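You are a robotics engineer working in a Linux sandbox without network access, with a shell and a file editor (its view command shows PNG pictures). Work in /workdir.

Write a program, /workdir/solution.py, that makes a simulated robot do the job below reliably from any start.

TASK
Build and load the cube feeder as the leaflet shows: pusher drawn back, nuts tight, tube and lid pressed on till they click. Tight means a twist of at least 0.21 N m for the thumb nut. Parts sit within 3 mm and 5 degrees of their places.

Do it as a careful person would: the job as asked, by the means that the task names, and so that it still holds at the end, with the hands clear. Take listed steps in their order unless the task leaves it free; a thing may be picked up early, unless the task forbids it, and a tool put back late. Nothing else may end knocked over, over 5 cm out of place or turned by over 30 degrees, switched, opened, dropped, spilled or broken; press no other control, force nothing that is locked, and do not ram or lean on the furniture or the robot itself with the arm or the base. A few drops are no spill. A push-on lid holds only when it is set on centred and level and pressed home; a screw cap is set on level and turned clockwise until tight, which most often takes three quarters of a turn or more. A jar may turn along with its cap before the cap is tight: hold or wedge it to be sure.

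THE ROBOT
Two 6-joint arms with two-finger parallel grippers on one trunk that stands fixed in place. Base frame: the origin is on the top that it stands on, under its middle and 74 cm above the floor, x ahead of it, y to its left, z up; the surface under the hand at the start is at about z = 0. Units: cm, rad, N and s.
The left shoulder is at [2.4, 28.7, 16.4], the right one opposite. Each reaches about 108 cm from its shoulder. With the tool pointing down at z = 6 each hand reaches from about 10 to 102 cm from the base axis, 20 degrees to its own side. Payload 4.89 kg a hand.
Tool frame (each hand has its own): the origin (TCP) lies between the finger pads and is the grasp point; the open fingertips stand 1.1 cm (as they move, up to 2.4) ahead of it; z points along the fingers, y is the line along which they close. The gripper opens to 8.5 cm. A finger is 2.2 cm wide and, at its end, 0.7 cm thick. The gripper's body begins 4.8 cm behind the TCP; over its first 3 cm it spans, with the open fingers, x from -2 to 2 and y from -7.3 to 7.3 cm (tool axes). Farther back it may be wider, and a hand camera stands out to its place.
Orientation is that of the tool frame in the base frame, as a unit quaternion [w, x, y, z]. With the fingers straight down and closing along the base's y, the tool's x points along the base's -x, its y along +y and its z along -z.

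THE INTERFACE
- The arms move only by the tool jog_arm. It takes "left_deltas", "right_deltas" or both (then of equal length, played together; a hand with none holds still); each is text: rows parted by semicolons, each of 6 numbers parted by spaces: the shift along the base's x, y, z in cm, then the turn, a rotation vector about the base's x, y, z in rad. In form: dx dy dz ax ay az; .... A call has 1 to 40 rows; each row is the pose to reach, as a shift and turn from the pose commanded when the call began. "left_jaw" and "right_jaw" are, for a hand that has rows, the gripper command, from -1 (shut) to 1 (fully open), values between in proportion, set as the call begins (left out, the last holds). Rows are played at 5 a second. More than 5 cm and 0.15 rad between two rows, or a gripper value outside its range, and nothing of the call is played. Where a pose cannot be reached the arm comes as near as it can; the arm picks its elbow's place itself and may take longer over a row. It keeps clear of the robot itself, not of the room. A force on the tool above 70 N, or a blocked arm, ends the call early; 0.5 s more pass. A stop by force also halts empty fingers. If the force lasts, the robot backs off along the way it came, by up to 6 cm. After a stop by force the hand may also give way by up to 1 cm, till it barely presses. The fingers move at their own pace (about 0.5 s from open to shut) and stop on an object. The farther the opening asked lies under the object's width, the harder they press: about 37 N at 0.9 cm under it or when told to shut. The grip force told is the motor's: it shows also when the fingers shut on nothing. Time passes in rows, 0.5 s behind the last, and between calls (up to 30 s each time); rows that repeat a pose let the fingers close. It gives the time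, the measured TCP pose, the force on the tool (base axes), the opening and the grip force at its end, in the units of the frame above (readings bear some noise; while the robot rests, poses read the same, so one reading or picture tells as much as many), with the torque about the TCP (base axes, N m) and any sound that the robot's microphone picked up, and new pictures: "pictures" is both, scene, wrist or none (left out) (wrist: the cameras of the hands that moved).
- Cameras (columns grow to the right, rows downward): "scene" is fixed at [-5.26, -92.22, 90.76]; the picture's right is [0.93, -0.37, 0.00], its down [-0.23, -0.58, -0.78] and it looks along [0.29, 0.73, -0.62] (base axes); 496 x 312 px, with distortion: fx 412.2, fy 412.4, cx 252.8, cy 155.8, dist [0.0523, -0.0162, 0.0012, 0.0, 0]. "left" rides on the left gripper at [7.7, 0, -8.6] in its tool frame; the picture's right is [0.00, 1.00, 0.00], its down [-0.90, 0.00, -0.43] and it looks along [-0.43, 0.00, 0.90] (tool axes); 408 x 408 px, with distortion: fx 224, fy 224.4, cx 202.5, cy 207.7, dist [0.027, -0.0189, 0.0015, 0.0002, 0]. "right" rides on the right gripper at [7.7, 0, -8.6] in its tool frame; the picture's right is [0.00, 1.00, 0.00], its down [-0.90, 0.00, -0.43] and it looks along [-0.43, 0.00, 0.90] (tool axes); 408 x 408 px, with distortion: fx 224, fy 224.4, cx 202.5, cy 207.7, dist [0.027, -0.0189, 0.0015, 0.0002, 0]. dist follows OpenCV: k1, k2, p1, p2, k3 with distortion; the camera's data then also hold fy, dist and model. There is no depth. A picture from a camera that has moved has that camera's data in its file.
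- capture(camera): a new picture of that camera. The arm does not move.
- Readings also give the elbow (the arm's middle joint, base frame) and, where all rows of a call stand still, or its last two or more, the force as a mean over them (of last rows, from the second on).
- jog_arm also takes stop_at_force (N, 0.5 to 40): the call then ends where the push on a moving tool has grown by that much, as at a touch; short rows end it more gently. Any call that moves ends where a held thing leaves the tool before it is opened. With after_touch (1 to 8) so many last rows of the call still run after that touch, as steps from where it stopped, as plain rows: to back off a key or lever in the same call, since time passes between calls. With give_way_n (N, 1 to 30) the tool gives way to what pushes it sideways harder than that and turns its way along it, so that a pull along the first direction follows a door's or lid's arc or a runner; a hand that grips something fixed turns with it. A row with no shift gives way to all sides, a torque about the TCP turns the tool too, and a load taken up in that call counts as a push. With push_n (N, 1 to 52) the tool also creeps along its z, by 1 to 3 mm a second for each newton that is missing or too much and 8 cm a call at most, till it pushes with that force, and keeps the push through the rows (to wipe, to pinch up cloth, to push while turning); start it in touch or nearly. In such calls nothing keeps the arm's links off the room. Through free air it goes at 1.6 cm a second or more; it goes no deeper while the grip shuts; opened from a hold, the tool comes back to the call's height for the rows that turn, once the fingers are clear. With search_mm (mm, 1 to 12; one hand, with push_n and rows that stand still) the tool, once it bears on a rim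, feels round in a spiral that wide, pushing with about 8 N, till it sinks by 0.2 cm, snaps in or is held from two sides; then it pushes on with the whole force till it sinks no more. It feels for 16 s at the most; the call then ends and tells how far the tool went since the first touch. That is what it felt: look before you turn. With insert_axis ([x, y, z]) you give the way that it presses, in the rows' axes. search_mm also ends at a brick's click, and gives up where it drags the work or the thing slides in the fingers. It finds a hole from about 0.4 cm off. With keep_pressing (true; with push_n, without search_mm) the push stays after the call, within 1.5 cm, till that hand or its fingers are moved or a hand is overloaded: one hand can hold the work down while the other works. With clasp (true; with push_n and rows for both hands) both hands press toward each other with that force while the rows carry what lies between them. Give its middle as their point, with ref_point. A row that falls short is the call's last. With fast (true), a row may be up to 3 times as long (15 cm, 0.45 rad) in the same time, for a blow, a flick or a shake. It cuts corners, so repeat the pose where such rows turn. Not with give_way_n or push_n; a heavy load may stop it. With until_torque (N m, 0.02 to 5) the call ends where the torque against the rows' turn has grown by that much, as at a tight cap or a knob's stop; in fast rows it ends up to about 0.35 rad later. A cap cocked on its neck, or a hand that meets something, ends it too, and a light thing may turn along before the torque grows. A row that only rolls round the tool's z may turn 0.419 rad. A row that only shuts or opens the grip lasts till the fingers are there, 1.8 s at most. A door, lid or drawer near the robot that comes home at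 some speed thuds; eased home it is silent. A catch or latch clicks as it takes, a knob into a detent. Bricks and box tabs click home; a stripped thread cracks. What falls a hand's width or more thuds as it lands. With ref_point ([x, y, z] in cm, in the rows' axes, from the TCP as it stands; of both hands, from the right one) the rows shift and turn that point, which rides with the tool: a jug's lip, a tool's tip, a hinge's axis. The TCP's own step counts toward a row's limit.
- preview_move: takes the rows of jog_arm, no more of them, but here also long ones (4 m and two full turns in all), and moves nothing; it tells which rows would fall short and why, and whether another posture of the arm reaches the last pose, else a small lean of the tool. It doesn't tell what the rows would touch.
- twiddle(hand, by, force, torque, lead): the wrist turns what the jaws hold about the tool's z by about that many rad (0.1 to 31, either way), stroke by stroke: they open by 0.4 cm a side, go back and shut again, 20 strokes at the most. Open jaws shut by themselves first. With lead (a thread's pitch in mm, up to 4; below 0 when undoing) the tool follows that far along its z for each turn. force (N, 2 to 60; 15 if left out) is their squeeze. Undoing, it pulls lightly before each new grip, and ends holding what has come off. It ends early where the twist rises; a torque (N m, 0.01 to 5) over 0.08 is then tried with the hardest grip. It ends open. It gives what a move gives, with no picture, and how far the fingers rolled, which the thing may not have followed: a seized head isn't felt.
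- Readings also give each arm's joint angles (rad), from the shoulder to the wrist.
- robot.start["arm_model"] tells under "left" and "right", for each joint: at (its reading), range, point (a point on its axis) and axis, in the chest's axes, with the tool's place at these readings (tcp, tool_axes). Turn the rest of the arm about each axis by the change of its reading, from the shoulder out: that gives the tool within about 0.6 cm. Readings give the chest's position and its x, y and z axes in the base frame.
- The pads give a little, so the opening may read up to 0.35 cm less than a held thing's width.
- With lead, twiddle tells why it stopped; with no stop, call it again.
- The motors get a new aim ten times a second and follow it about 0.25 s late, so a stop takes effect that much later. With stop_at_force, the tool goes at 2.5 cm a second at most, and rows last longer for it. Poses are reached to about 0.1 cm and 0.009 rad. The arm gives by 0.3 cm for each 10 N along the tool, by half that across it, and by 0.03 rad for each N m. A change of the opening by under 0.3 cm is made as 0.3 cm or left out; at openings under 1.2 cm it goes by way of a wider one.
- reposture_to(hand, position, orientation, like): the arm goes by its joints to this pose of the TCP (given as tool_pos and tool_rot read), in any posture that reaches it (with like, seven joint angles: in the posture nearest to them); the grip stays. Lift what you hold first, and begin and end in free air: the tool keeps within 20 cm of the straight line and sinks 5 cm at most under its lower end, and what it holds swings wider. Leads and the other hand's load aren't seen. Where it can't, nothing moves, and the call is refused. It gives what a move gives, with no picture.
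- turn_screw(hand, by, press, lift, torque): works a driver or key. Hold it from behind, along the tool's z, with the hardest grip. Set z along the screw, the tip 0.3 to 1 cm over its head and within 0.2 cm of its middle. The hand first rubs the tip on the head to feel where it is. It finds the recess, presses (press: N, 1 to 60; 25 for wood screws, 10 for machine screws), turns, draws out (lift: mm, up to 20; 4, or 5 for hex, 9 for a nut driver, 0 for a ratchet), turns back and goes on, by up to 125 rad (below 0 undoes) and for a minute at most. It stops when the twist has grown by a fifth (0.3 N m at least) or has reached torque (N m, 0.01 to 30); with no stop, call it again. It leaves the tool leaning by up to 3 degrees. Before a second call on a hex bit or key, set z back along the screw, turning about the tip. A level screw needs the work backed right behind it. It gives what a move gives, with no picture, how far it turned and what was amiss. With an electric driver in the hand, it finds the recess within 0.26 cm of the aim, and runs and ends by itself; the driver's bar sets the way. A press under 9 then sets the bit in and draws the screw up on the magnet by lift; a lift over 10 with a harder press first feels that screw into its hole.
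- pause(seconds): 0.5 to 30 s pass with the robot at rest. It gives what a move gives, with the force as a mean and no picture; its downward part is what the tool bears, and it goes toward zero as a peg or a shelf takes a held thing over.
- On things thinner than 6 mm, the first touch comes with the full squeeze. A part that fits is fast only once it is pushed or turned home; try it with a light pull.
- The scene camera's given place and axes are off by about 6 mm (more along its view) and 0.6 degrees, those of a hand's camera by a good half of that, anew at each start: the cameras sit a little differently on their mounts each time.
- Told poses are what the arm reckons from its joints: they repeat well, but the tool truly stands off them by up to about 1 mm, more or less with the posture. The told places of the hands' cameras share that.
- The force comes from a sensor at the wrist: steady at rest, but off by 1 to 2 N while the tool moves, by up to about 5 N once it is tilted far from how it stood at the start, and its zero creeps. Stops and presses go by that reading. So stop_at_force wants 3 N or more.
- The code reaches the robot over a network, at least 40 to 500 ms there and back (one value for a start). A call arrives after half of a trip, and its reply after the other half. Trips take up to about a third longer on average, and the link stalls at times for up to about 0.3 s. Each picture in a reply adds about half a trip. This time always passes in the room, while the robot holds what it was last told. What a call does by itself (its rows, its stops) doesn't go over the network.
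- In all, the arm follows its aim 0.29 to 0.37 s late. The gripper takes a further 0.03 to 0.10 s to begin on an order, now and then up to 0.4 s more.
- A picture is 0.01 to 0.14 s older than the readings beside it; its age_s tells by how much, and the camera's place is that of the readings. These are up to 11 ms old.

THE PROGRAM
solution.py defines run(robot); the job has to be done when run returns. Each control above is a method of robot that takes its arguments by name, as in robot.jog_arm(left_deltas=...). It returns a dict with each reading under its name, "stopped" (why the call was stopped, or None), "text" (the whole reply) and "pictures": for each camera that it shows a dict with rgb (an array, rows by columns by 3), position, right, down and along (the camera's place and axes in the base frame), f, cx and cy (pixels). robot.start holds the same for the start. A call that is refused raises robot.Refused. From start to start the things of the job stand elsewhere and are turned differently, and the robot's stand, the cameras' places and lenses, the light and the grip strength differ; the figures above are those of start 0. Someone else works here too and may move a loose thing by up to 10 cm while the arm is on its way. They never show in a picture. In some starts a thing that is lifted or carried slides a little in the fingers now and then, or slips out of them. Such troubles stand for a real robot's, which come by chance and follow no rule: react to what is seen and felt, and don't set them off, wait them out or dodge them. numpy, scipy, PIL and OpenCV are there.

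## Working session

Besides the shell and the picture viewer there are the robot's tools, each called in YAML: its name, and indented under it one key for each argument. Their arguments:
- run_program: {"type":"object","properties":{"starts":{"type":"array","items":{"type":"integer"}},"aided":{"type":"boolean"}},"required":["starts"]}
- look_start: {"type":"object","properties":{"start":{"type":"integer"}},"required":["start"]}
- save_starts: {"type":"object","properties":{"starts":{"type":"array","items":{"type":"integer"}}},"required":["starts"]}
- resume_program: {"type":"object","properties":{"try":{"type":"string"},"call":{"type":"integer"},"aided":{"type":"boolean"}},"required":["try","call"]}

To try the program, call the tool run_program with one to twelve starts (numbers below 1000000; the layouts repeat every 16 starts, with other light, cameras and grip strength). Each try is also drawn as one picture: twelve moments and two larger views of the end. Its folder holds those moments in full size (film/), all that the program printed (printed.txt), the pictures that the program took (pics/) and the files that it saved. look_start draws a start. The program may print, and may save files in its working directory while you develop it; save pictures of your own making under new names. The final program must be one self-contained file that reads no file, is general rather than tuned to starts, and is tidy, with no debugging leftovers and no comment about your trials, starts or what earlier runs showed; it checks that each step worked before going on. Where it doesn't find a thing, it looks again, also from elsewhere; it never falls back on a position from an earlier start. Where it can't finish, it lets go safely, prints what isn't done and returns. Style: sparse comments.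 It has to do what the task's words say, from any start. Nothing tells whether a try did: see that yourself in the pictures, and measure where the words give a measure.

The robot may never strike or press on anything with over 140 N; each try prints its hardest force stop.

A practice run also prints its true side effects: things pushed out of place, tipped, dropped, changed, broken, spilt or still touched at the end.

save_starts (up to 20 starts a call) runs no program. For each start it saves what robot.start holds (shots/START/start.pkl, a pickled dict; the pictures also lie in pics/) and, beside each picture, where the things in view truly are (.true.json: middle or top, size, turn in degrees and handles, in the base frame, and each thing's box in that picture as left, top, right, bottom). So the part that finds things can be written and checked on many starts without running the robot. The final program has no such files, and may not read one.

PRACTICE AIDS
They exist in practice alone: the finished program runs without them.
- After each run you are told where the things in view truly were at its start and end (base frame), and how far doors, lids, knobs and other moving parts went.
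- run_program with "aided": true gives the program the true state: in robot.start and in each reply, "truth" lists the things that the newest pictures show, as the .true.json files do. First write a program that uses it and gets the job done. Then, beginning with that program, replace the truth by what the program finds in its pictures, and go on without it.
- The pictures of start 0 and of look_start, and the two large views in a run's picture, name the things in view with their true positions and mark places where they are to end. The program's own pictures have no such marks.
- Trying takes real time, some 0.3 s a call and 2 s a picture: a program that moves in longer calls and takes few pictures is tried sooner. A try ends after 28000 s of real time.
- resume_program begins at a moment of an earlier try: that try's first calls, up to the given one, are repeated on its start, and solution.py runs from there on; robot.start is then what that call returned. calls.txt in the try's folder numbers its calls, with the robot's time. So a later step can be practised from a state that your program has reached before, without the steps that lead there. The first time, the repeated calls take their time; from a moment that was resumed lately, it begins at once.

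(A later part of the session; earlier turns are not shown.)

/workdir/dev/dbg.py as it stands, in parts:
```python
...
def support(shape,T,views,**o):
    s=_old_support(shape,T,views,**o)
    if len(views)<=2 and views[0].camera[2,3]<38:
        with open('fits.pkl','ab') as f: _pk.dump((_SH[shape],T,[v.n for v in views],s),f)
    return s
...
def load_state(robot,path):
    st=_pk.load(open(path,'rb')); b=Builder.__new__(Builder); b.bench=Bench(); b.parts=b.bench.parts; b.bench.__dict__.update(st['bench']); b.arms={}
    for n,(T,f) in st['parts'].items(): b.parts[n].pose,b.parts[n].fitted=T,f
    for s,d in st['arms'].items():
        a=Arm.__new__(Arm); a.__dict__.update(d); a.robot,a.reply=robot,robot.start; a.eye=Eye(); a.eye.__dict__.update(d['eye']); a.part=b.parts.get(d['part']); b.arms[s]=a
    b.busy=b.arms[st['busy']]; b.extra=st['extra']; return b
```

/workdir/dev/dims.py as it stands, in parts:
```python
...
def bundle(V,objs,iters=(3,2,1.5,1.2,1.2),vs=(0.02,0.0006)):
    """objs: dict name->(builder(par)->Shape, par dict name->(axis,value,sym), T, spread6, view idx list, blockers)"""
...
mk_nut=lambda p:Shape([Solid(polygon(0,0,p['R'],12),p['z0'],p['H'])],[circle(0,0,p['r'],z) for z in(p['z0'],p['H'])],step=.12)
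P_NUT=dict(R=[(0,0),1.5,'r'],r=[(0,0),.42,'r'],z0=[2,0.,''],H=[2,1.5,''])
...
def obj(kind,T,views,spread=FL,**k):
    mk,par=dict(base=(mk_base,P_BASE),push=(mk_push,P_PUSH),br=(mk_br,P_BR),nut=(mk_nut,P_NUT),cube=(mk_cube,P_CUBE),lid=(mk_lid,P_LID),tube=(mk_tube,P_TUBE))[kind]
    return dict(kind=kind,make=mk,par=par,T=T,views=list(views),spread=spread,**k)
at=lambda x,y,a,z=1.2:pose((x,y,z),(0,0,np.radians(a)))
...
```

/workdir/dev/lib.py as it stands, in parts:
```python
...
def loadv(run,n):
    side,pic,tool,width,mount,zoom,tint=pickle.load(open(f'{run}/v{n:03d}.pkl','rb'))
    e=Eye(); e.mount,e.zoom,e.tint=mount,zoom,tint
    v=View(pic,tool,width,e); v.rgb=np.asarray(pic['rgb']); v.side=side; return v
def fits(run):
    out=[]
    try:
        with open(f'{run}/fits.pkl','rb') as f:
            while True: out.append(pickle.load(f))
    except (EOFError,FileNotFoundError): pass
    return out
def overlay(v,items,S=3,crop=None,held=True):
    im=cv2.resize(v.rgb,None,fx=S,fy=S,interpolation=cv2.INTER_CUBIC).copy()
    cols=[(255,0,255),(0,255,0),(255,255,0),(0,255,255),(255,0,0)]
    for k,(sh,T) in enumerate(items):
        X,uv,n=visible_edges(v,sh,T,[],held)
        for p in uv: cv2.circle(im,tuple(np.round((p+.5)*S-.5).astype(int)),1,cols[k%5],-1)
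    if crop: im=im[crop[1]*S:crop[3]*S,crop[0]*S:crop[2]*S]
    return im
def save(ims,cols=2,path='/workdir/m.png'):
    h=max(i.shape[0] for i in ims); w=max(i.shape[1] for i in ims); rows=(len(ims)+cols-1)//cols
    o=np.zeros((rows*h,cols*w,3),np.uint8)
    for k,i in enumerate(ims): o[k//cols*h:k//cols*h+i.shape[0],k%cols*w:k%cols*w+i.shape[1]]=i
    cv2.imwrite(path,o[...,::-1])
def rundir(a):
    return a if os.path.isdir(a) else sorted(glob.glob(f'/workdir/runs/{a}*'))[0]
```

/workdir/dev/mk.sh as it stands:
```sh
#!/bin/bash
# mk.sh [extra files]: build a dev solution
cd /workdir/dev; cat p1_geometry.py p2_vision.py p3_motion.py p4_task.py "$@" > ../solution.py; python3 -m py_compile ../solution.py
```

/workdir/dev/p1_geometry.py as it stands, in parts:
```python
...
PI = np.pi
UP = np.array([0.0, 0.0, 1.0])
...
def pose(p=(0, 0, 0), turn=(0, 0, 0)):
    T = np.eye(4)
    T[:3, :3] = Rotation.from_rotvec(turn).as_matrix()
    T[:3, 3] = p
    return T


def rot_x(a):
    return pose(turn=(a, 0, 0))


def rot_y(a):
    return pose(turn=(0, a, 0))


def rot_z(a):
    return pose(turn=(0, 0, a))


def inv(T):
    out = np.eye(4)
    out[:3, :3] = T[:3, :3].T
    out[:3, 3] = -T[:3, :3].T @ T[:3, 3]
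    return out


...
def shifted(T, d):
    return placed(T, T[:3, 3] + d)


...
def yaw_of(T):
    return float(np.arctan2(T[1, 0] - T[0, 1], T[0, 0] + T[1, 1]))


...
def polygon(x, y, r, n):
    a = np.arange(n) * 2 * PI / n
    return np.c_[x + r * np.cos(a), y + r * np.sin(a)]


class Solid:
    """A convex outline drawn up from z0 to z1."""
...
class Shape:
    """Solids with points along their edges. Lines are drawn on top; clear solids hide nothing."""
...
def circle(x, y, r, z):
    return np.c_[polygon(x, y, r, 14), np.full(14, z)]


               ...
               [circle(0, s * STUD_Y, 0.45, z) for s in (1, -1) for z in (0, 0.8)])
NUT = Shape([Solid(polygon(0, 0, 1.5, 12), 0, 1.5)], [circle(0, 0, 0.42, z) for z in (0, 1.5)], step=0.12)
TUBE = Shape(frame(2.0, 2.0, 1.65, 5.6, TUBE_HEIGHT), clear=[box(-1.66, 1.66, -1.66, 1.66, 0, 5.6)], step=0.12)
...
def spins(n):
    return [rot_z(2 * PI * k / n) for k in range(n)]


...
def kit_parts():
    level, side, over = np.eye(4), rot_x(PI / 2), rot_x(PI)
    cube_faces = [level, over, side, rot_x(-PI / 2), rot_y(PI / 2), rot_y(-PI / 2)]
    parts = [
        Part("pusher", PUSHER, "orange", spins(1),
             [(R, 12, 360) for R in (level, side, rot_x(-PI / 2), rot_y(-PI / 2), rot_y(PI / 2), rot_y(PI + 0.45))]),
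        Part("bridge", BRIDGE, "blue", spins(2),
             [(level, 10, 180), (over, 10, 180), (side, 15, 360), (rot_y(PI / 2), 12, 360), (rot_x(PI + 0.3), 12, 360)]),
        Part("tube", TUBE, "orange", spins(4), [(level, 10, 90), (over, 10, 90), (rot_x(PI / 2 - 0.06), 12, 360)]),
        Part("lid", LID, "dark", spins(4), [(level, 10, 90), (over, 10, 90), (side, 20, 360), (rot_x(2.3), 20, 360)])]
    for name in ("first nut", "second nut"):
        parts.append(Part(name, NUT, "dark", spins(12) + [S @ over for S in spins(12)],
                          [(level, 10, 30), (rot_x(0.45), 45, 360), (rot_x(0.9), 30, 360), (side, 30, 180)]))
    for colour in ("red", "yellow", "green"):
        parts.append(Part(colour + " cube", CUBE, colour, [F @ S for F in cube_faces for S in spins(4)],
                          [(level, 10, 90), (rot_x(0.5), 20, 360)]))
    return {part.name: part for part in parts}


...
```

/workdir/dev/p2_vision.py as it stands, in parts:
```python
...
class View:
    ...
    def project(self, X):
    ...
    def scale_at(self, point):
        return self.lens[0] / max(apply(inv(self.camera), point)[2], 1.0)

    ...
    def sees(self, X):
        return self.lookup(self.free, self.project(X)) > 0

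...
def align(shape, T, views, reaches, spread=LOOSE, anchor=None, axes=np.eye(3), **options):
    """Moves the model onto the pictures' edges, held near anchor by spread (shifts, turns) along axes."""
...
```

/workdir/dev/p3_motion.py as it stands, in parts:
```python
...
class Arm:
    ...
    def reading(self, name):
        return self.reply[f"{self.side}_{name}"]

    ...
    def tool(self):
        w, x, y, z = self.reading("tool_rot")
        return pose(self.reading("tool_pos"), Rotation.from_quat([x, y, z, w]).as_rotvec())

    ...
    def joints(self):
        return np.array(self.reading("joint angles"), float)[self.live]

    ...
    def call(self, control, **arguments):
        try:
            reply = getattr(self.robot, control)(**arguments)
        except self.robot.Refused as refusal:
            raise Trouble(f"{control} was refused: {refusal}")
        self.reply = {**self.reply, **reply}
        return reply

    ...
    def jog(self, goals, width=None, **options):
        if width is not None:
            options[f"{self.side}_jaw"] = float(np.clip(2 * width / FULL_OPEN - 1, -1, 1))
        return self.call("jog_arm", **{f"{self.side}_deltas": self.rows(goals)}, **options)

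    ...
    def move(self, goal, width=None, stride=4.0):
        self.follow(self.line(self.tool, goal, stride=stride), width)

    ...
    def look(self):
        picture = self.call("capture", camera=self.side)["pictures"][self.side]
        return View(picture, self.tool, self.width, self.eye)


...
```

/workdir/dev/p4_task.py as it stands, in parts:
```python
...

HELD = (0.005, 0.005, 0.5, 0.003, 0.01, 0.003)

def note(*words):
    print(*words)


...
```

View /workdir/m.png

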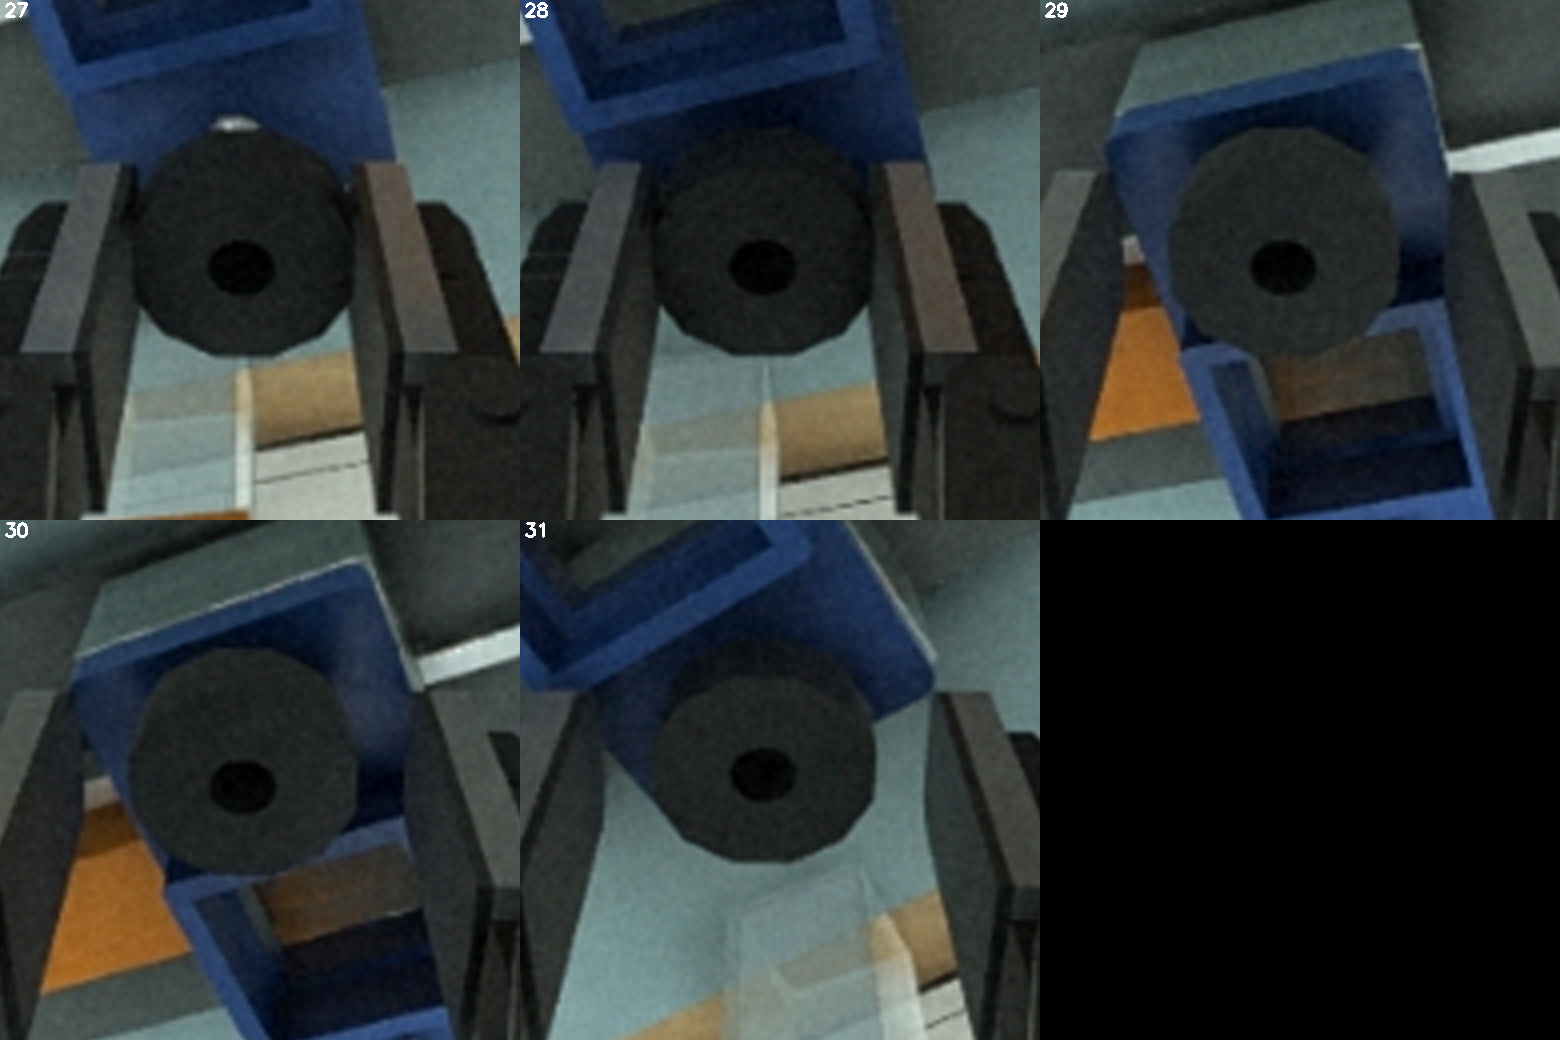

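```bash
cd /workdir/dev && cat > t2.py <<'E'
from lib import *
run=rundir('010'); F=fits(run); ims=[]
for name,n,crop in (('NUT',27,(150,210,260,300)),('NUT',26,(150,160,260,250)),('BRIDGE',22,(110,190,300,320)),('BRIDGE',21,(110,130,300,260))):
    v=loadv(run,n); T=[T for m,T,vs,s in F if m==name and vs==[n]][-1]
    print(name,n,(inv(v.tool)@T)[:3,3].round(2),np.degrees(yaw_of(inv(v.tool)@T@rot_y(PI))))
    ims.append(overlay(v,[(globals()[name],T)],6 if name=='NUT' else 4,crop))
save(ims)
E
python3 t2.py
```

```text
NUT 27 [0.02 0.   2.72] -44.99932851622139
NUT 26 [-0.05 -0.05  6.35] -44.27498854971056
BRIDGE 22 [-0.05  0.01  3.16] -89.95437538279626
BRIDGE 21 [-0.09 -0.01  6.67] -89.96437399798631
```

View /workdir/m.png

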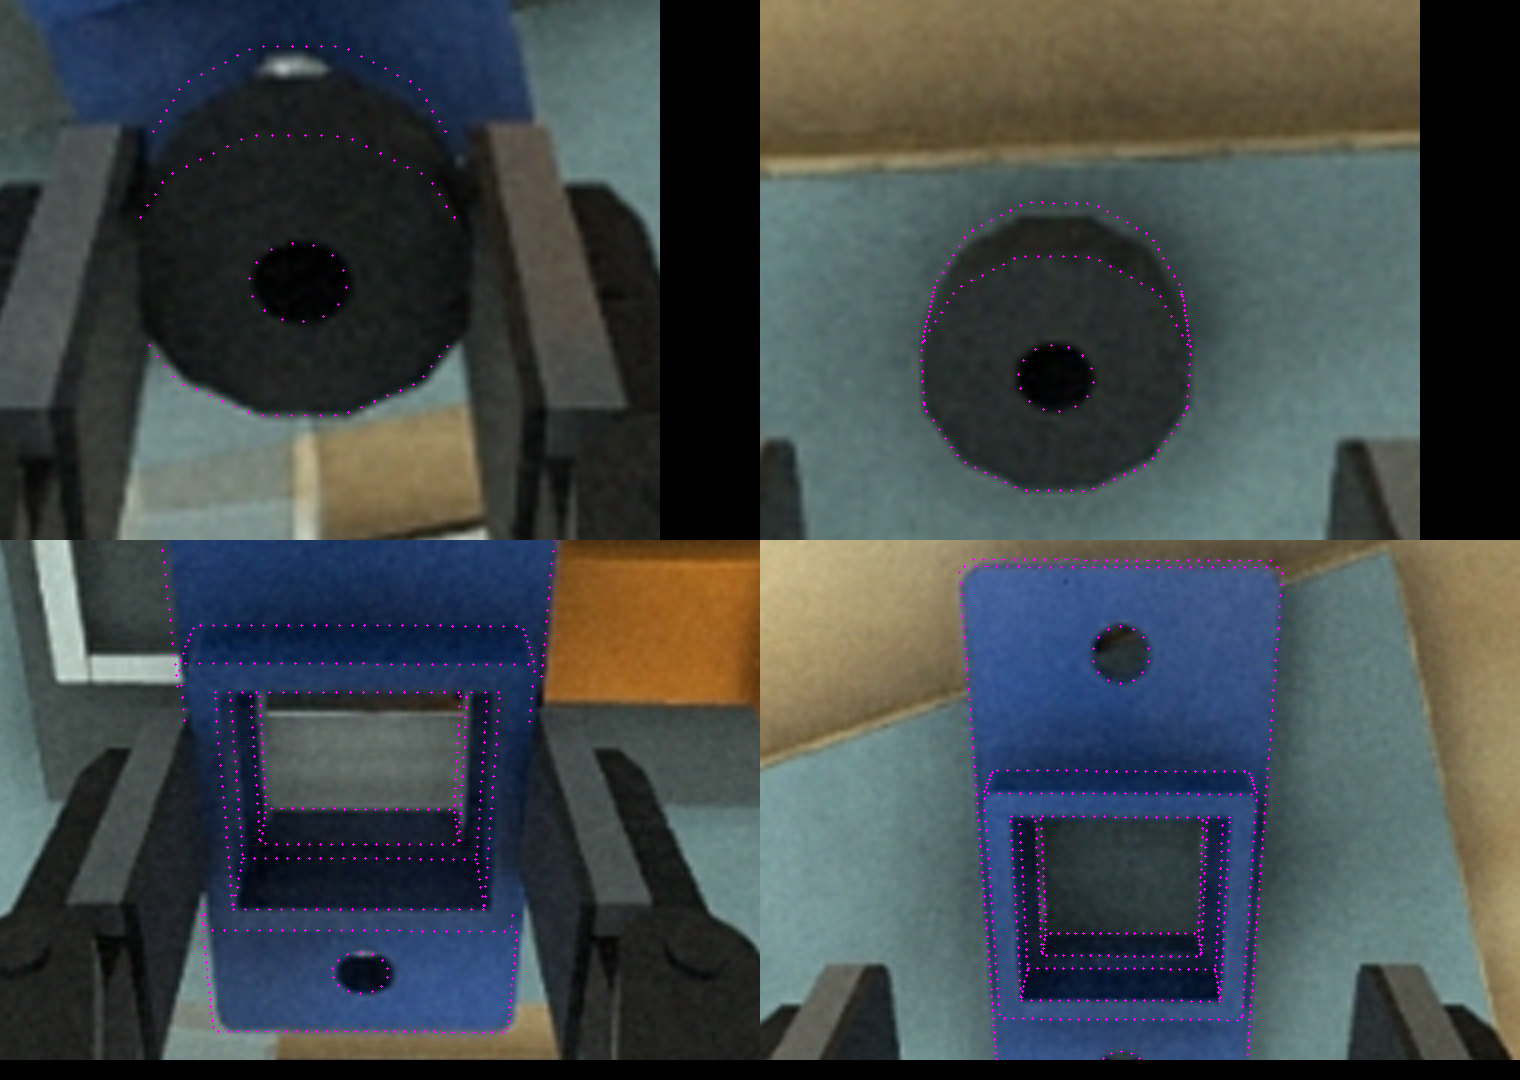

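```bash
cd /workdir/dev && cat > t3.py <<'E'
from lib import *
run=rundir('010'); ims=[]
for p in ((41.6,24,1.3),(26,7.9,2)):
  L=[]
  for n in range(0,27):
    v=loadv(run,n)
    if v.sees(np.array([p]))[0]: L.append((v.scale_at(np.array(p)),n,v))
  L.sort(key=lambda t:-t[0])
  for s,n,v in L[:8]:
    u=v.project(p)[0]; r=2.6*s
    M=np.array([[r*2/300,0,u[0]-r],[0,r*2/300,u[1]-r]])
    im=cv2.warpAffine(v.rgb,M,(300,300),flags=cv2.INTER_CUBIC|cv2.WARP_INVERSE_MAP); im=(255*(im/255.)**.6).astype(np.uint8); cv2.putText(im,str(n),(4,16),0,.6,(255,255,255),2); ims.append(im)
save(ims,4)
E
python3 t3.py; ls ../runs/00[3456]*/ | head -80
```

```text
../runs/003_start10/:
calls.txt
film
film.png
pics
printed.txt
solution.py

../runs/004_start10/:
base_a.pkl
base_b.pkl
base_c.pkl
base_top.pkl
base_top2.pkl
base_top3.pkl
bridge_a.pkl
bridge_top.pkl
calls.txt
cube_a.pkl
film
film.png
lid_a.pkl
lid_top.pkl
nut2_a.pkl
nut2_top.pkl
nut_a.pkl
nut_top.pkl
pics
printed.txt
pusher_a.pkl
pusher_top.pkl
solution.py
tube_a.pkl
tube_top.pkl

../runs/005_start10/:
calls.txt
film
film.png
jaw-10.pkl
jaw-3.pkl
jaw0.pkl
jaw10.pkl
jaw5.pkl
pics
printed.txt
solution.py

../runs/006_start10/:
calls.txt
film
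film.png
pics
printed.txt
solution.py
```

View /workdir/m.png

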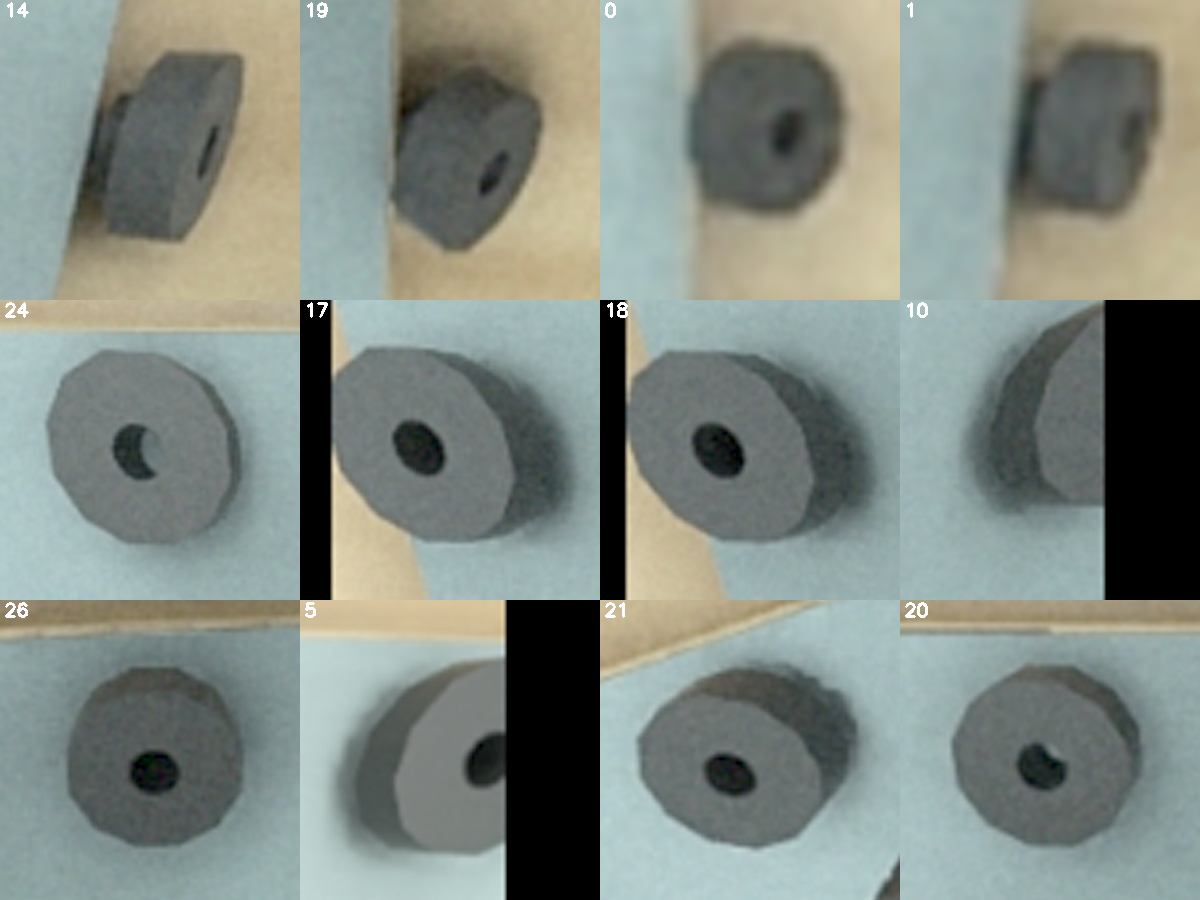

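```bash
cd /workdir/dev && cat > t4.py <<'E'
import dims
from dims import *
run=rundir('010'); F=fits(run)
dims.mk_nut=lambda p:Shape([Solid(polygon(0,0,p['R'],12),p['k'],p['H']),Solid(polygon(0,0,p['b'],16),p['z0'],p['k'])],[circle(0,0,p['r'],z) for z in(p['z0'],p['H'])],step=.1)
dims.P_NUT=dict(R=[(0,0),1.5,'r'],r=[(0,0),.42,'r'],b=[(0,0),.85,'r'],z0=[2,0.,''],k=[2,.4,''],H=[2,1.5,''])
ids=[14,15,16,17,18,19,20,21,24,25,26]; V={n:loadv(run,n) for n in ids}
sh=dims.mk_nut({k:v[1] for k,v in dims.P_NUT.items()})
best=None
for a in range(0,30,6):
  T=pose((41.6,24.05,1.35))@rot_z(0.0)@rot_x(-.8)@rot_z(np.radians(a))@pose((0,0,-.85))
  T=align(sh,T,[V[14],V[19]],(6,5,4,3),colour='dark'); T=align(sh,T,[V[14],V[19]],(3,2,1.5,1.2)); s=support(sh,T,[V[14],V[19]]); print(a,s)
  if best is None or s>best[0]: best=s,T
B=[T for n,T,vs,s in F if n=='BASE' and vs==[17]][-1]
O=dict(base=obj('base',B,[14,15,16,19,20,21]),n2=obj('nut',best[1],[14,19],spread=(1,1,1,1,1,1)),nut=obj('nut',at(26.02,7.95,13.2),[17,18,20,21,24,25,26]))
bundle(V,O)
ims=[]
for k,n in (('n2',14),('n2',19),('nut',26),('nut',21)):
    u=V[n].project(O[k]['T'][:3,3])[0].astype(int); ims.append(overlay(V[n],[(O[k]['shape'],O[k]['T'])],7,(max(u[0]-35,0),max(u[1]-35,0),u[0]+35,u[1]+35)))
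save(ims)
E
python3 t4.py
```

```text
0 0.69477648061283
6 0.6811446925477261
12 0.6966481576295999
18 0.6862618110725259
24 0.6991652030453562
left [0.125 0.185 0.796] [-0.18 -0.17 -0.06] 1.0013 +- [0.082 0.074 0.148 0.003 0.004 0.002 0.008]
base [37.029 -4.969  1.2  ] [ 2.000e-02  1.900e-01 -9.004e+01] rms 0.28
     L=8.388(52) W=5.616(24) z0=0.084(122) fl=1.040(108) r0=-8.060(57) r1=-7.414(67) f0=6.904(163) f1=7.470(300) yw=2.080(20) hr=2.175(114) hf=1.554(179) b0=-1.128(59) b1=3.663(81) yi=1.497(17) yb=5.315(39) hb=3.656(117) sr=0.309(33) hs=5.312(131)
n2 [41.578 23.469  0.737] [-44.09  16.8   33.14] rms 0.23
     R=1.498(9) r=0.424(22) b=0.823(104) z0=0.022(144) k=0.586(112) H=1.594(109)
nut [26.013  7.947  1.2  ] [ 0.  -0.  13.2] rms 0.17
view dev [0.0032 0.004  0.0015 0.0001 0.0001 0.    ]
```

View /workdir/m.png

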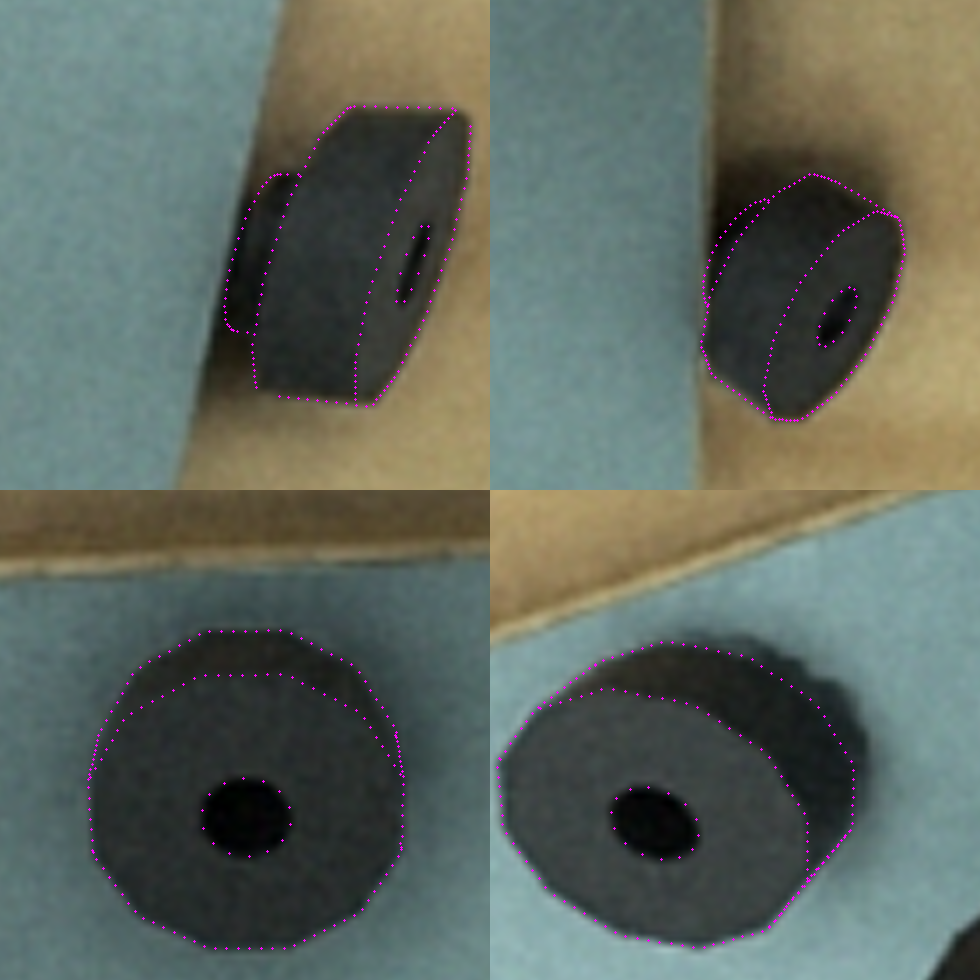

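```bash
cd /workdir/dev && python3 - <<'E'
s=open('p1_geometry.py').read()
s=s.replace("NUT = Shape([Solid(polygon(0, 0, 1.5, 12), 0, 1.5)], [circle(0, 0, 0.42, z) for z in (0, 1.5)], step=0.12)",
"NUT = Shape([Solid(polygon(0, 0, 1.5, 12), 0.5, 1.5), Solid(polygon(0, 0, 0.84, 16), 0, 0.5)],\n            [circle(0, 0, 0.42, z) for z in (0, 1.5)], step=0.1)")
s=s.replace('''spins(12) + [S @ over for S in spins(12)],
                          [(level, 10, 30), (rot_x(0.45), 45, 360), (rot_x(0.9), 30, 360), (side, 30, 180)]))''','''spins(12),
                          [(level, 10, 30), (over, 10, 30)] + [(rot_x(a), 30, 360) for a in (0.55, 1.0, PI / 2, 2.3)]))''')
open('p1_geometry.py','w').write(s)
s=open('p4_task.py').read()
s=s.replace("HELD = (0.005, 0.005, 0.5, 0.003, 0.01, 0.003)","HELD = (0.005, 0.05, 0.5, 0.003, 0.01, 0.005)")
open('p4_task.py','w').write(s)
E
cat > x2.py <<'E'
def short(r): print([l for l in r['text'].split('\n') if not l.startswith(('right_','chest','left_elbow'))])
def run(robot):
    b=load_state(robot,'/workdir/runs/010_start10/nut_down.state'); arm=b.arms['left']; goal,entry=b.extra
    print(arm.range)
    arm.move(shifted(arm.tool,-.3*UP))
    for k in range(2):
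        r=arm.call('twiddle',hand=arm.side,by=9,force=15,torque=0.3,lead=1.0); short(r); note((arm.tool[:3,3]-goal[:3,3]).round(2),np.degrees(yaw_of(inv(goal)@arm.tool))); arm.look()
E
./mk.sh dbg.py x2.py
```

```text
(no output)
```

resume_program:
  try: "010_start10"
  call: 94

```text
start 10: the program ran to its end; ended at 338 s after 5 calls; force stops 0; side effects: none; picture: runs/011_start10/film.png
truly, at the start (base frame, cm): feeder base middle [37.0, -5.0, 3.8], turned -90.0 degrees; pusher middle [41.1, 8.3, 3.7], turned -8.0 degrees; bridge plate middle [27.9, 17.1, 2.1], turned -109.0 degrees; test cube middle [23.6, -35.1, 1.3], turned -125.0 degrees; test cube middle [38.0, -22.4, 2.5], turned -81.0 degrees; test cube middle [27.3, -17.9, 2.5], turned -5.0 degrees; thumb nut middle [26.0, 7.9, 2.0], turned -17.0 degrees; thumb nut middle [41.6, 24.0, 1.2], turned 27.0 degrees; cube tube middle [49.6, -10.1, 4.5], turned 173.0 degrees; tube lid middle [28.8, -28.4, 2.5], turned -93.0 degrees; feeder leaflet middle [63.0, -5.0, 13.3], turned -90.0 degrees; blue plug middle [50.8, 32.7, 0.7], turned -176.0 degrees; blue plug middle [54.2, 32.7, 0.7], turned -15.0 degrees; green plug middle [47.2, 32.7, 0.7], turned -5.0 degrees; green plug middle [43.8, 32.7, 0.7], turned -64.0 degrees; white plug middle [40.2, 32.7, 0.7], turned -5.0 degrees
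truly, at the end (base frame, cm): feeder base middle [37.1, -5.0, 3.8], turned -90.0 degrees; pusher middle [37.1, -1.1, 4.7], turned -90.0 degrees; bridge plate middle [37.0, -6.1, 5.8], turned -90.0 degrees; test cube middle [23.6, -35.1, 1.3], turned -125.0 degrees; test cube middle [38.0, -22.4, 2.5], turned -81.0 degrees; test cube middle [27.3, -17.9, 2.5], turned -5.0 degrees; thumb nut middle [41.1, -6.1, 6.4], turned -173.0 degrees; cube tube middle [49.6, -10.1, 4.5], turned 173.0 degrees; tube lid middle [28.8, -28.4, 2.5], turned -93.0 degrees; feeder kit board middle [37.0, -5.0, 0.6], turned -90.0 degrees; feeder leaflet middle [63.0, -5.0, 13.3], turned -90.0 degrees; green t-shirt middle [34.0, -59.3, 2.5], its own corners (two of the hem, then the upper outer ends) [[37.8, -60.8, 0.2], [33.7, -55.9, 3.9], [31.8, -48.6, 1.8], [39.2, -69.8, 0.1]], the middle of its top edge [22.1, -54.0, 0.5], 23% lying open
[[-2.96706  2.96706]
 [-1.65806  1.95477]
 [ 0.03491  2.86234]
 [-1.15192  4.76475]
 [-2.96706  2.96706]
 [-3.05433  3.05433]]
[c2 v-1 301s]    > twiddle  {'fingers rolled': 9.006, 'strokes': 6} [41.05 -6.14  9.09] [ 0.3  0.2 -0.3]
['time: 301.6', 'left_tool_pos: [41.05, -6.14, 9.09]', 'left_tool_rot: [0.001, 0.075, 0.997, 0.001]', 'left_force: [0.3, 0.2, -0.3]', 'left_mean force: [0.24, 0.29, -0.4]', 'left_ft_torque: [-0.03, 0.05, -0.01]', 'left_grip_width: 4.4', 'left_finger_force: 0.1', 'left_joint angles: [0.716, 0.384, 0.0, 1.798, 2.183, 1.573, 0.565]', 'fingers rolled: 9.006', 'strokes: 6']
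[c2 v-1 301s] [-0.02  0.01  0.68] -6.196832213450686
[c4 v0 338s]    > twiddle the twist at the wrist rose to the torque asked for {'fingers rolled': 4.276, 'strokes': 5} [41.08 -6.08  9.07] [ 0.4 -0.4 -0.3]
['time: 338.4', 'left_tool_pos: [41.08, -6.08, 9.07]', 'left_tool_rot: [-0.002, 0.7, 0.714, -0.003]', 'left_force: [0.4, -0.4, -0.3]', 'left_mean force: [0.51, -0.32, -0.24]', 'left_ft_torque: [0.05, 0.04, 0.01]', 'left_grip_width: 4.36', 'left_finger_force: 0.0', 'left_joint angles: [0.712, 0.384, 0.0, 1.798, 2.178, 1.566, -0.841]', 'fingers rolled: 4.276', 'strokes: 5', 'stopped: the twist at the wrist rose to the torque asked for']
[c4 v0 338s] [0.01 0.07 0.66] 74.06524134519076
```

```bash
cd /workdir/runs; ls; cat 011*/printed.txt | cut -c1-700
```

```text
002_start7
003_start10
004_start10
005_start10
006_start10
007_start0
007_start1
007_start2
007_start3
007_start4
007_start6
007_start7
007_start8
008_start10
009_start10
010_start10
011_start10
[[-2.96706  2.96706]
 [-1.65806  1.95477]
 [ 0.03491  2.86234]
 [-1.15192  4.76475]
 [-2.96706  2.96706]
 [-3.05433  3.05433]]
[c2 v-1 301s]    > twiddle  {'fingers rolled': 9.006, 'strokes': 6} [41.05 -6.14  9.09] [ 0.3  0.2 -0.3]
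['time: 301.6', 'left_tool_pos: [41.05, -6.14, 9.09]', 'left_tool_rot: [0.001, 0.075, 0.997, 0.001]', 'left_force: [0.3, 0.2, -0.3]', 'left_mean force: [0.24, 0.29, -0.4]', 'left_ft_torque: [-0.03, 0.05, -0.01]', 'left_grip_width: 4.4', 'left_finger_force: 0.1', 'left_joint angles: [0.716, 0.384, 0.0, 1.798, 2.183, 1.573, 0.565]', 'fingers rolled: 9.006', 'strokes: 6']
[c2 v-1 301s] [-0.02  0.01  0.68] -6.196832213450686
[c4 v0 338s]    > twiddle the twist at the wrist rose to the torque asked for {'fingers rolled': 4.276, 'strokes': 5} [41.08 -6.08  9.07] [ 0.4 -0.4 -0.3]
['time: 338.4', 'left_tool_pos: [41.08, -6.08, 9.07]', 'left_tool_rot: [-0.002, 0.7, 0.714, -0.003]', 'left_force: [0.4, -0.4, -0.3]', 'left_mean force: [0.51, -0.32, -0.24]', 'left_ft_torque: [0.05, 0.04, 0.01]', 'left_grip_width: 4.36', 'left_finger_force: 0.0', 'left_joint angles: [0.712, 0.384, 0.0, 1.798, 2.178, 1.566, -0.841]', 'fingers rolled: 4.276', 'strokes: 5', 'stopped: the twist at the wrist rose to the torque asked for']
[c4 v0 338s] [0.01 0.07 0.66] 74.06524134519076
```

```bash
cd /workdir/runs; for d in 007* 009* 010* 011*; do echo $d $(ls --time-style=full-iso -ltr $d $d/pics | grep -o " [0-9][0-9]:[0-9][0-9]:[0-9][0-9]" | sort | sed -n '1p;$p') $(tail -1 $d/calls.txt); done; nproc; cat 011*/calls.txt; ls --time-style=full-iso -l 010*/v0{00,13,27,31}.pkl
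```

```text
007_start0 00:00:00 02:58:47 2 8.1 s jog_arm
007_start1 00:00:00 02:59:13 2 7.3 s jog_arm
007_start2 00:00:00 02:59:13 2 7.2 s jog_arm
007_start3 00:00:00 02:58:46 2 7.5 s jog_arm
007_start4 00:00:00 02:58:44 2 7.0 s jog_arm
007_start6 00:00:00 02:59:12 2 7.3 s jog_arm
007_start7 00:00:00 02:58:44 2 7.1 s jog_arm
007_start8 00:00:00 02:59:14 2 7.4 s jog_arm
009_start10 00:00:00 03:13:09 90 157.7 s capture
010_start10 00:00:00 03:20:50 95 257.6 s capture
011_start10 00:00:00 03:27:38 99 338.4 s capture
2
1 3.1 s jog_arm
2 4.5 s jog_arm
3 4.6 s capture
4 6.9 s jog_arm
5 7.0 s capture
6 11.3 s jog_arm
7 13.4 s jog_arm
8 13.4 s capture
9 15.9 s jog_arm
10 16.0 s capture
11 19.1 s jog_arm
12 19.2 s capture
13 20.9 s jog_arm
14 21.0 s capture
15 24.5 s jog_arm
16 24.6 s capture
17 29.5 s jog_arm
18 31.4 s jog_arm
19 31.4 s capture
20 33.9 s jog_arm
21 34.0 s capture
22 39.4 s jog_arm
23 44.1 s jog_arm
24 44.1 s capture
25 45.9 s jog_arm
26 45.9 s capture
27 49.4 s jog_arm
28 49.5 s capture
29 54.2 s jog_arm
30 56.1 s jog_arm
31 56.1 s capture
32 58.7 s jog_arm
33 58.7 s capture
34 77.6 s jog_arm
35 77.6 s capture
36 79.3 s jog_arm
37 79.4 s capture
38 81.9 s jog_arm
39 82.0 s capture
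40 84.1 s jog_arm
41 85.5 s jog_arm
42 87.0 s jog_arm
43 88.2 s jog_arm
44 92.3 s jog_arm
45 92.4 s capture
46 93.5 s jog_arm
47 97.5 s jog_arm
48 98.5 s jog_arm
49 100.0 s jog_arm
50 101.2 s jog_arm
51 101.3 s capture
52 105.0 s jog_arm
53 105.1 s capture
54 107.2 s jog_arm
55 107.3 s capture
56 110.4 s jog_arm
57 110.5 s capture
58 112.7 s jog_arm
59 113.5 s jog_arm
60 115.0 s jog_arm
61 116.4 s jog_arm
62 117.7 s jog_arm
63 121.4 s jog_arm
64 121.5 s capture
65 122.6 s jog_arm
66 123.5 s jog_arm
67 125.4 s jog_arm
68 126.9 s jog_arm
69 128.1 s jog_arm
70 128.2 s capture
71 130.6 s jog_arm
72 130.7 s capture
73 133.3 s jog_arm
74 133.4 s capture
75 135.9 s jog_arm
76 135.9 s capture
77 138.3 s jog_arm
78 139.7 s jog_arm
79 141.2 s jog_arm
80 142.4 s jog_arm
81 145.5 s jog_arm
82 145.6 s capture
83 146.7 s jog_arm
84 147.6 s jog_arm
85 148.4 s jog_arm
86 149.3 s jog_arm
87 150.2 s jog_arm
88 151.4 s jog_arm
89 151.5 s capture
90 171.1 s twiddle
91 171.1 s capture
92 210.2 s twiddle
93 210.3 s capture
94 257.5 s twiddle
95 258.4 s jog_arm
96 301.6 s twiddle
97 301.6 s capture
98 338.4 s twiddle
99 338.4 s capture
-rw-r--r-- 1 agent agent 500440 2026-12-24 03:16:15.567203569 +0000 010_start10/v000.pkl
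-rw-r--r-- 1 agent agent 500440 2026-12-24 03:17:02.169124135 +0000 010_start10/v013.pkl
-rw-r--r-- 1 agent agent 500461 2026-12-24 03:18:35.434022434 +0000 010_start10/v027.pkl
-rw-r--r-- 1 agent agent 500461 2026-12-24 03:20:41.719343420 +0000 010_start10/v031.pkl
```

```bash
cd /workdir/dev && cat > x2.py <<'E'
def short(r): print([l for l in r['text'].split('\n') if not l.startswith(('right_','chest','left_elbow','left_tool','left_force'))])
def roll(arm,angle,sink=0,width=None,wait=0,**o):
    n=int(np.ceil(abs(angle)/.4)); z=arm.tool[:3,2]
    s=np.r_[np.zeros(wait),np.arange(1,n+1)/n]
    rows=';'.join(' '.join('%.4f'%v for v in np.r_[z*sink*k,z*angle*k]) for k in s)
    if width is not None: o[arm.side+'_jaw']=float(np.clip(2*width/8.5-1,-1,1))
    return arm.call('jog_arm',**{arm.side+'_deltas':rows},**o)
def run(robot):
    b=load_state(robot,'/workdir/runs/010_start10/first_nut.state'); arm=b.arms['left']; goal,entry=b.extra
    def rep(tag): note(tag,(arm.tool[:3,3]-goal[:3,3]).round(3),'q6',arm.joints[-1].round(2),'F',arm.force,'T',arm.reading('ft_torque'),arm.width,arm.reading('finger_force'))
    print(arm.roll_sign); rep('start')
    r=arm.jog([arm.tool]*3,push_n=5); short(r); rep('pushed')
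    end=2.88*arm.roll_sign
    r=roll(arm,abs(end-arm.joints[-1]),push_n=3); short(r); rep('first')
    for k in range(7):
        roll(arm,-5.76,0,4.0,2); rep('back')
        r=roll(arm,5.76,.13,2.55,4,until_torque=.08); rep('fwd')
        if r['stopped']: short(r); break
    arm.look()
    r=arm.call('twiddle',hand=arm.side,by=3,force=15,torque=0.3,lead=1.25); short(r); rep('twiddled'); arm.look()
E
./mk.sh dbg.py x2.py
```

```text
(no output)
```

resume_program:
  try: "010_start10"
  call: 87

```text
start 10: the program ran to its end; ended at 171 s after 7 calls; force stops 0; side effects: none; picture: runs/012_start10/film.png
truly, at the start (base frame, cm): feeder base middle [37.0, -5.0, 3.8], turned -90.0 degrees; pusher middle [41.1, 8.3, 3.7], turned -8.0 degrees; bridge plate middle [27.9, 17.1, 2.1], turned -109.0 degrees; test cube middle [23.6, -35.1, 1.3], turned -125.0 degrees; test cube middle [38.0, -22.4, 2.5], turned -81.0 degrees; test cube middle [27.3, -17.9, 2.5], turned -5.0 degrees; thumb nut middle [26.0, 7.9, 2.0], turned -17.0 degrees; thumb nut middle [41.6, 24.0, 1.2], turned 27.0 degrees; cube tube middle [49.6, -10.1, 4.5], turned 173.0 degrees; tube lid middle [28.8, -28.4, 2.5], turned -93.0 degrees; feeder leaflet middle [63.0, -5.0, 13.3], turned -90.0 degrees; blue plug middle [50.8, 32.7, 0.7], turned -176.0 degrees; blue plug middle [54.2, 32.7, 0.7], turned -15.0 degrees; green plug middle [47.2, 32.7, 0.7], turned -5.0 degrees; green plug middle [43.8, 32.7, 0.7], turned -64.0 degrees; white plug middle [40.2, 32.7, 0.7], turned -5.0 degrees
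truly, at the end (base frame, cm): feeder base middle [37.0, -5.0, 3.8], turned -90.0 degrees; pusher middle [37.1, -1.1, 4.7], turned -90.0 degrees; bridge plate middle [37.0, -6.1, 5.8], turned -90.0 degrees; test cube middle [23.6, -35.1, 1.3], turned -125.0 degrees; test cube middle [38.0, -22.4, 2.5], turned -81.0 degrees; test cube middle [27.3, -17.9, 2.5], turned -5.0 degrees; thumb nut middle [41.1, -6.1, 7.0], turned -40.0 degrees; cube tube middle [49.6, -10.1, 4.5], turned 173.0 degrees; tube lid middle [28.8, -28.4, 2.5], turned -93.0 degrees; feeder kit board middle [37.0, -5.0, 0.6], turned -90.0 degrees; feeder leaflet middle [63.0, -5.0, 13.3], turned -90.0 degrees; green t-shirt middle [34.0, -59.3, 2.5], its own corners (two of the hem, then the upper outer ends) [[37.8, -60.8, 0.2], [33.7, -55.9, 3.9], [31.8, -48.6, 1.8], [39.2, -69.8, 0.1]], the middle of its top edge [22.1, -54.0, 0.5], 23% lying open
-1.0
[c0 v-1 0s] start [-0.018 -0.021  0.959] q6 0.46 F [-2.9 -2.4  0.1] T [-0.06, 0.12, 0.01] 2.88 36.1
['time: 151.4', 'left_mean force: [-4.74, -1.68, 2.83]', 'left_ft_torque: [-0.21, 0.17, -0.01]', 'left_grip_width: 2.88', 'left_finger_force: 36.2', 'left_joint angles: [0.714, 0.382, 0.0, 1.796, 2.18, 1.567, 0.454]', "left joints allow a turn about the tool's z of: [3.491, -2.443]"]
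[c1 v-1 151s] pushed [-0.008 -0.031  0.789] q6 0.45 F [-5.1 -0.5  4.2] T [-0.21, 0.17, -0.01] 2.88 36.2
['time: 154.0', 'left_ft_torque: [0.32, 0.14, 0.03]', 'left_grip_width: 2.88', 'left_finger_force: 35.9', 'left_joint angles: [0.71, 0.384, 0.0, 1.796, 2.176, 1.56, -2.876]', "left joints allow a turn about the tool's z of: [0.175, -5.934]"]
[c2 v-1 154s] first [-0.008  0.009  0.729] q6 -2.88 F [-4.2 -2.6  2.5] T [0.32, 0.14, 0.03] 2.88 35.9
[c3 v-1 158s] back [0.102 0.059 0.589] q6 2.87 F [-0.2  0.   0. ] T [0.01, -0.01, 0.0] 4.0 0.0
[c4 v-1 160s]    > jog_arm stopped in row 6 (left hand): the torque grew by the amount asked; the  [41.09 -6.13  9.05] [-0.2 -1.1  1. ]
[c4 v-1 160s] fwd [0.022 0.019 0.639] q6 2.73 F [-0.2 -1.1  1. ] T [0.1, 0.0, 0.02] 2.88 12.0
['time: 160.8', 'left_ft_torque: [0.1, 0.0, 0.02]', 'left_grip_width: 2.88', 'left_finger_force: 12.0', 'left_joint angles: [0.705, 0.382, 0.0, 1.803, 2.187, 1.55, 2.726]', "left joints allow a turn about the tool's z of: [5.76, -0.175]", 'stopped in row 6 (left hand): the torque grew by the amount asked; the commanded pose is now the measured one']
[c6 v0 170s]    > twiddle  {'fingers rolled': 3.002, 'strokes': 2} [41.07 -6.1   9.03] [ 0.1 -0.2  0.2]
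['time: 170.4', 'left_mean force: [0.13, -0.21, 0.18]', 'left_ft_torque: [0.04, 0.01, -0.01]', 'left_grip_width: 4.4', 'left_finger_force: 0.0', 'left_joint angles: [0.705, 0.384, 0.0, 1.799, 2.18, 1.552, -0.258]', 'fingers rolled: 3.002', 'strokes: 2']
[c6 v0 170s] twiddled [0.002 0.049 0.619] q6 -0.26 F [ 0.1 -0.2  0.2] T [0.04, 0.01, -0.01] 4.4 0.0
```

```bash
cd /workdir/runs; cat 012*/printed.txt | cut -c1-600 | head -30
```

```text
-1.0
[c0 v-1 0s] start [-0.018 -0.021  0.959] q6 0.46 F [-2.9 -2.4  0.1] T [-0.06, 0.12, 0.01] 2.88 36.1
['time: 151.4', 'left_mean force: [-4.74, -1.68, 2.83]', 'left_ft_torque: [-0.21, 0.17, -0.01]', 'left_grip_width: 2.88', 'left_finger_force: 36.2', 'left_joint angles: [0.714, 0.382, 0.0, 1.796, 2.18, 1.567, 0.454]', "left joints allow a turn about the tool's z of: [3.491, -2.443]"]
[c1 v-1 151s] pushed [-0.008 -0.031  0.789] q6 0.45 F [-5.1 -0.5  4.2] T [-0.21, 0.17, -0.01] 2.88 36.2
['time: 154.0', 'left_ft_torque: [0.32, 0.14, 0.03]', 'left_grip_width: 2.88', 'left_finger_force: 35.9', 'left_joint angles: [0.71, 0.384, 0.0, 1.796, 2.176, 1.56, -2.876]', "left joints allow a turn about the tool's z of: [0.175, -5.934]"]
[c2 v-1 154s] first [-0.008  0.009  0.729] q6 -2.88 F [-4.2 -2.6  2.5] T [0.32, 0.14, 0.03] 2.88 35.9
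[c3 v-1 158s] back [0.102 0.059 0.589] q6 2.87 F [-0.2  0.   0. ] T [0.01, -0.01, 0.0] 4.0 0.0
[c4 v-1 160s]    > jog_arm stopped in row 6 (left hand): the torque grew by the amount asked; the  [41.09 -6.13  9.05] [-0.2 -1.1  1. ]
[c4 v-1 160s] fwd [0.022 0.019 0.639] q6 2.73 F [-0.2 -1.1  1. ] T [0.1, 0.0, 0.02] 2.88 12.0
['time: 160.8', 'left_ft_torque: [0.1, 0.0, 0.02]', 'left_grip_width: 2.88', 'left_finger_force: 12.0', 'left_joint angles: [0.705, 0.382, 0.0, 1.803, 2.187, 1.55, 2.726]', "left joints allow a turn about the tool's z of: [5.76, -0.175]", 'stopped in row 6 (left hand): the torque grew by the amount asked; the commanded pose is now the measured one']
[c6 v0 170s]    > twiddle  {'fingers rolled': 3.002, 'strokes': 2} [41.07 -6.1   9.03] [ 0.1 -0.2  0.2]
['time: 170.4', 'left_mean force: [0.13, -0.21, 0.18]', 'left_ft_torque: [0.04, 0.01, -0.01]', 'left_grip_width: 4.4', 'left_finger_force: 0.0', 'left_joint angles: [0.705, 0.384, 0.0, 1.799, 2.18, 1.552, -0.258]', 'fingers rolled: 3.002', 'strokes: 2']
[c6 v0 170s] twiddled [0.002 0.049 0.619] q6 -0.26 F [ 0.1 -0.2  0.2] T [0.04, 0.01, -0.01] 4.4 0.0
```

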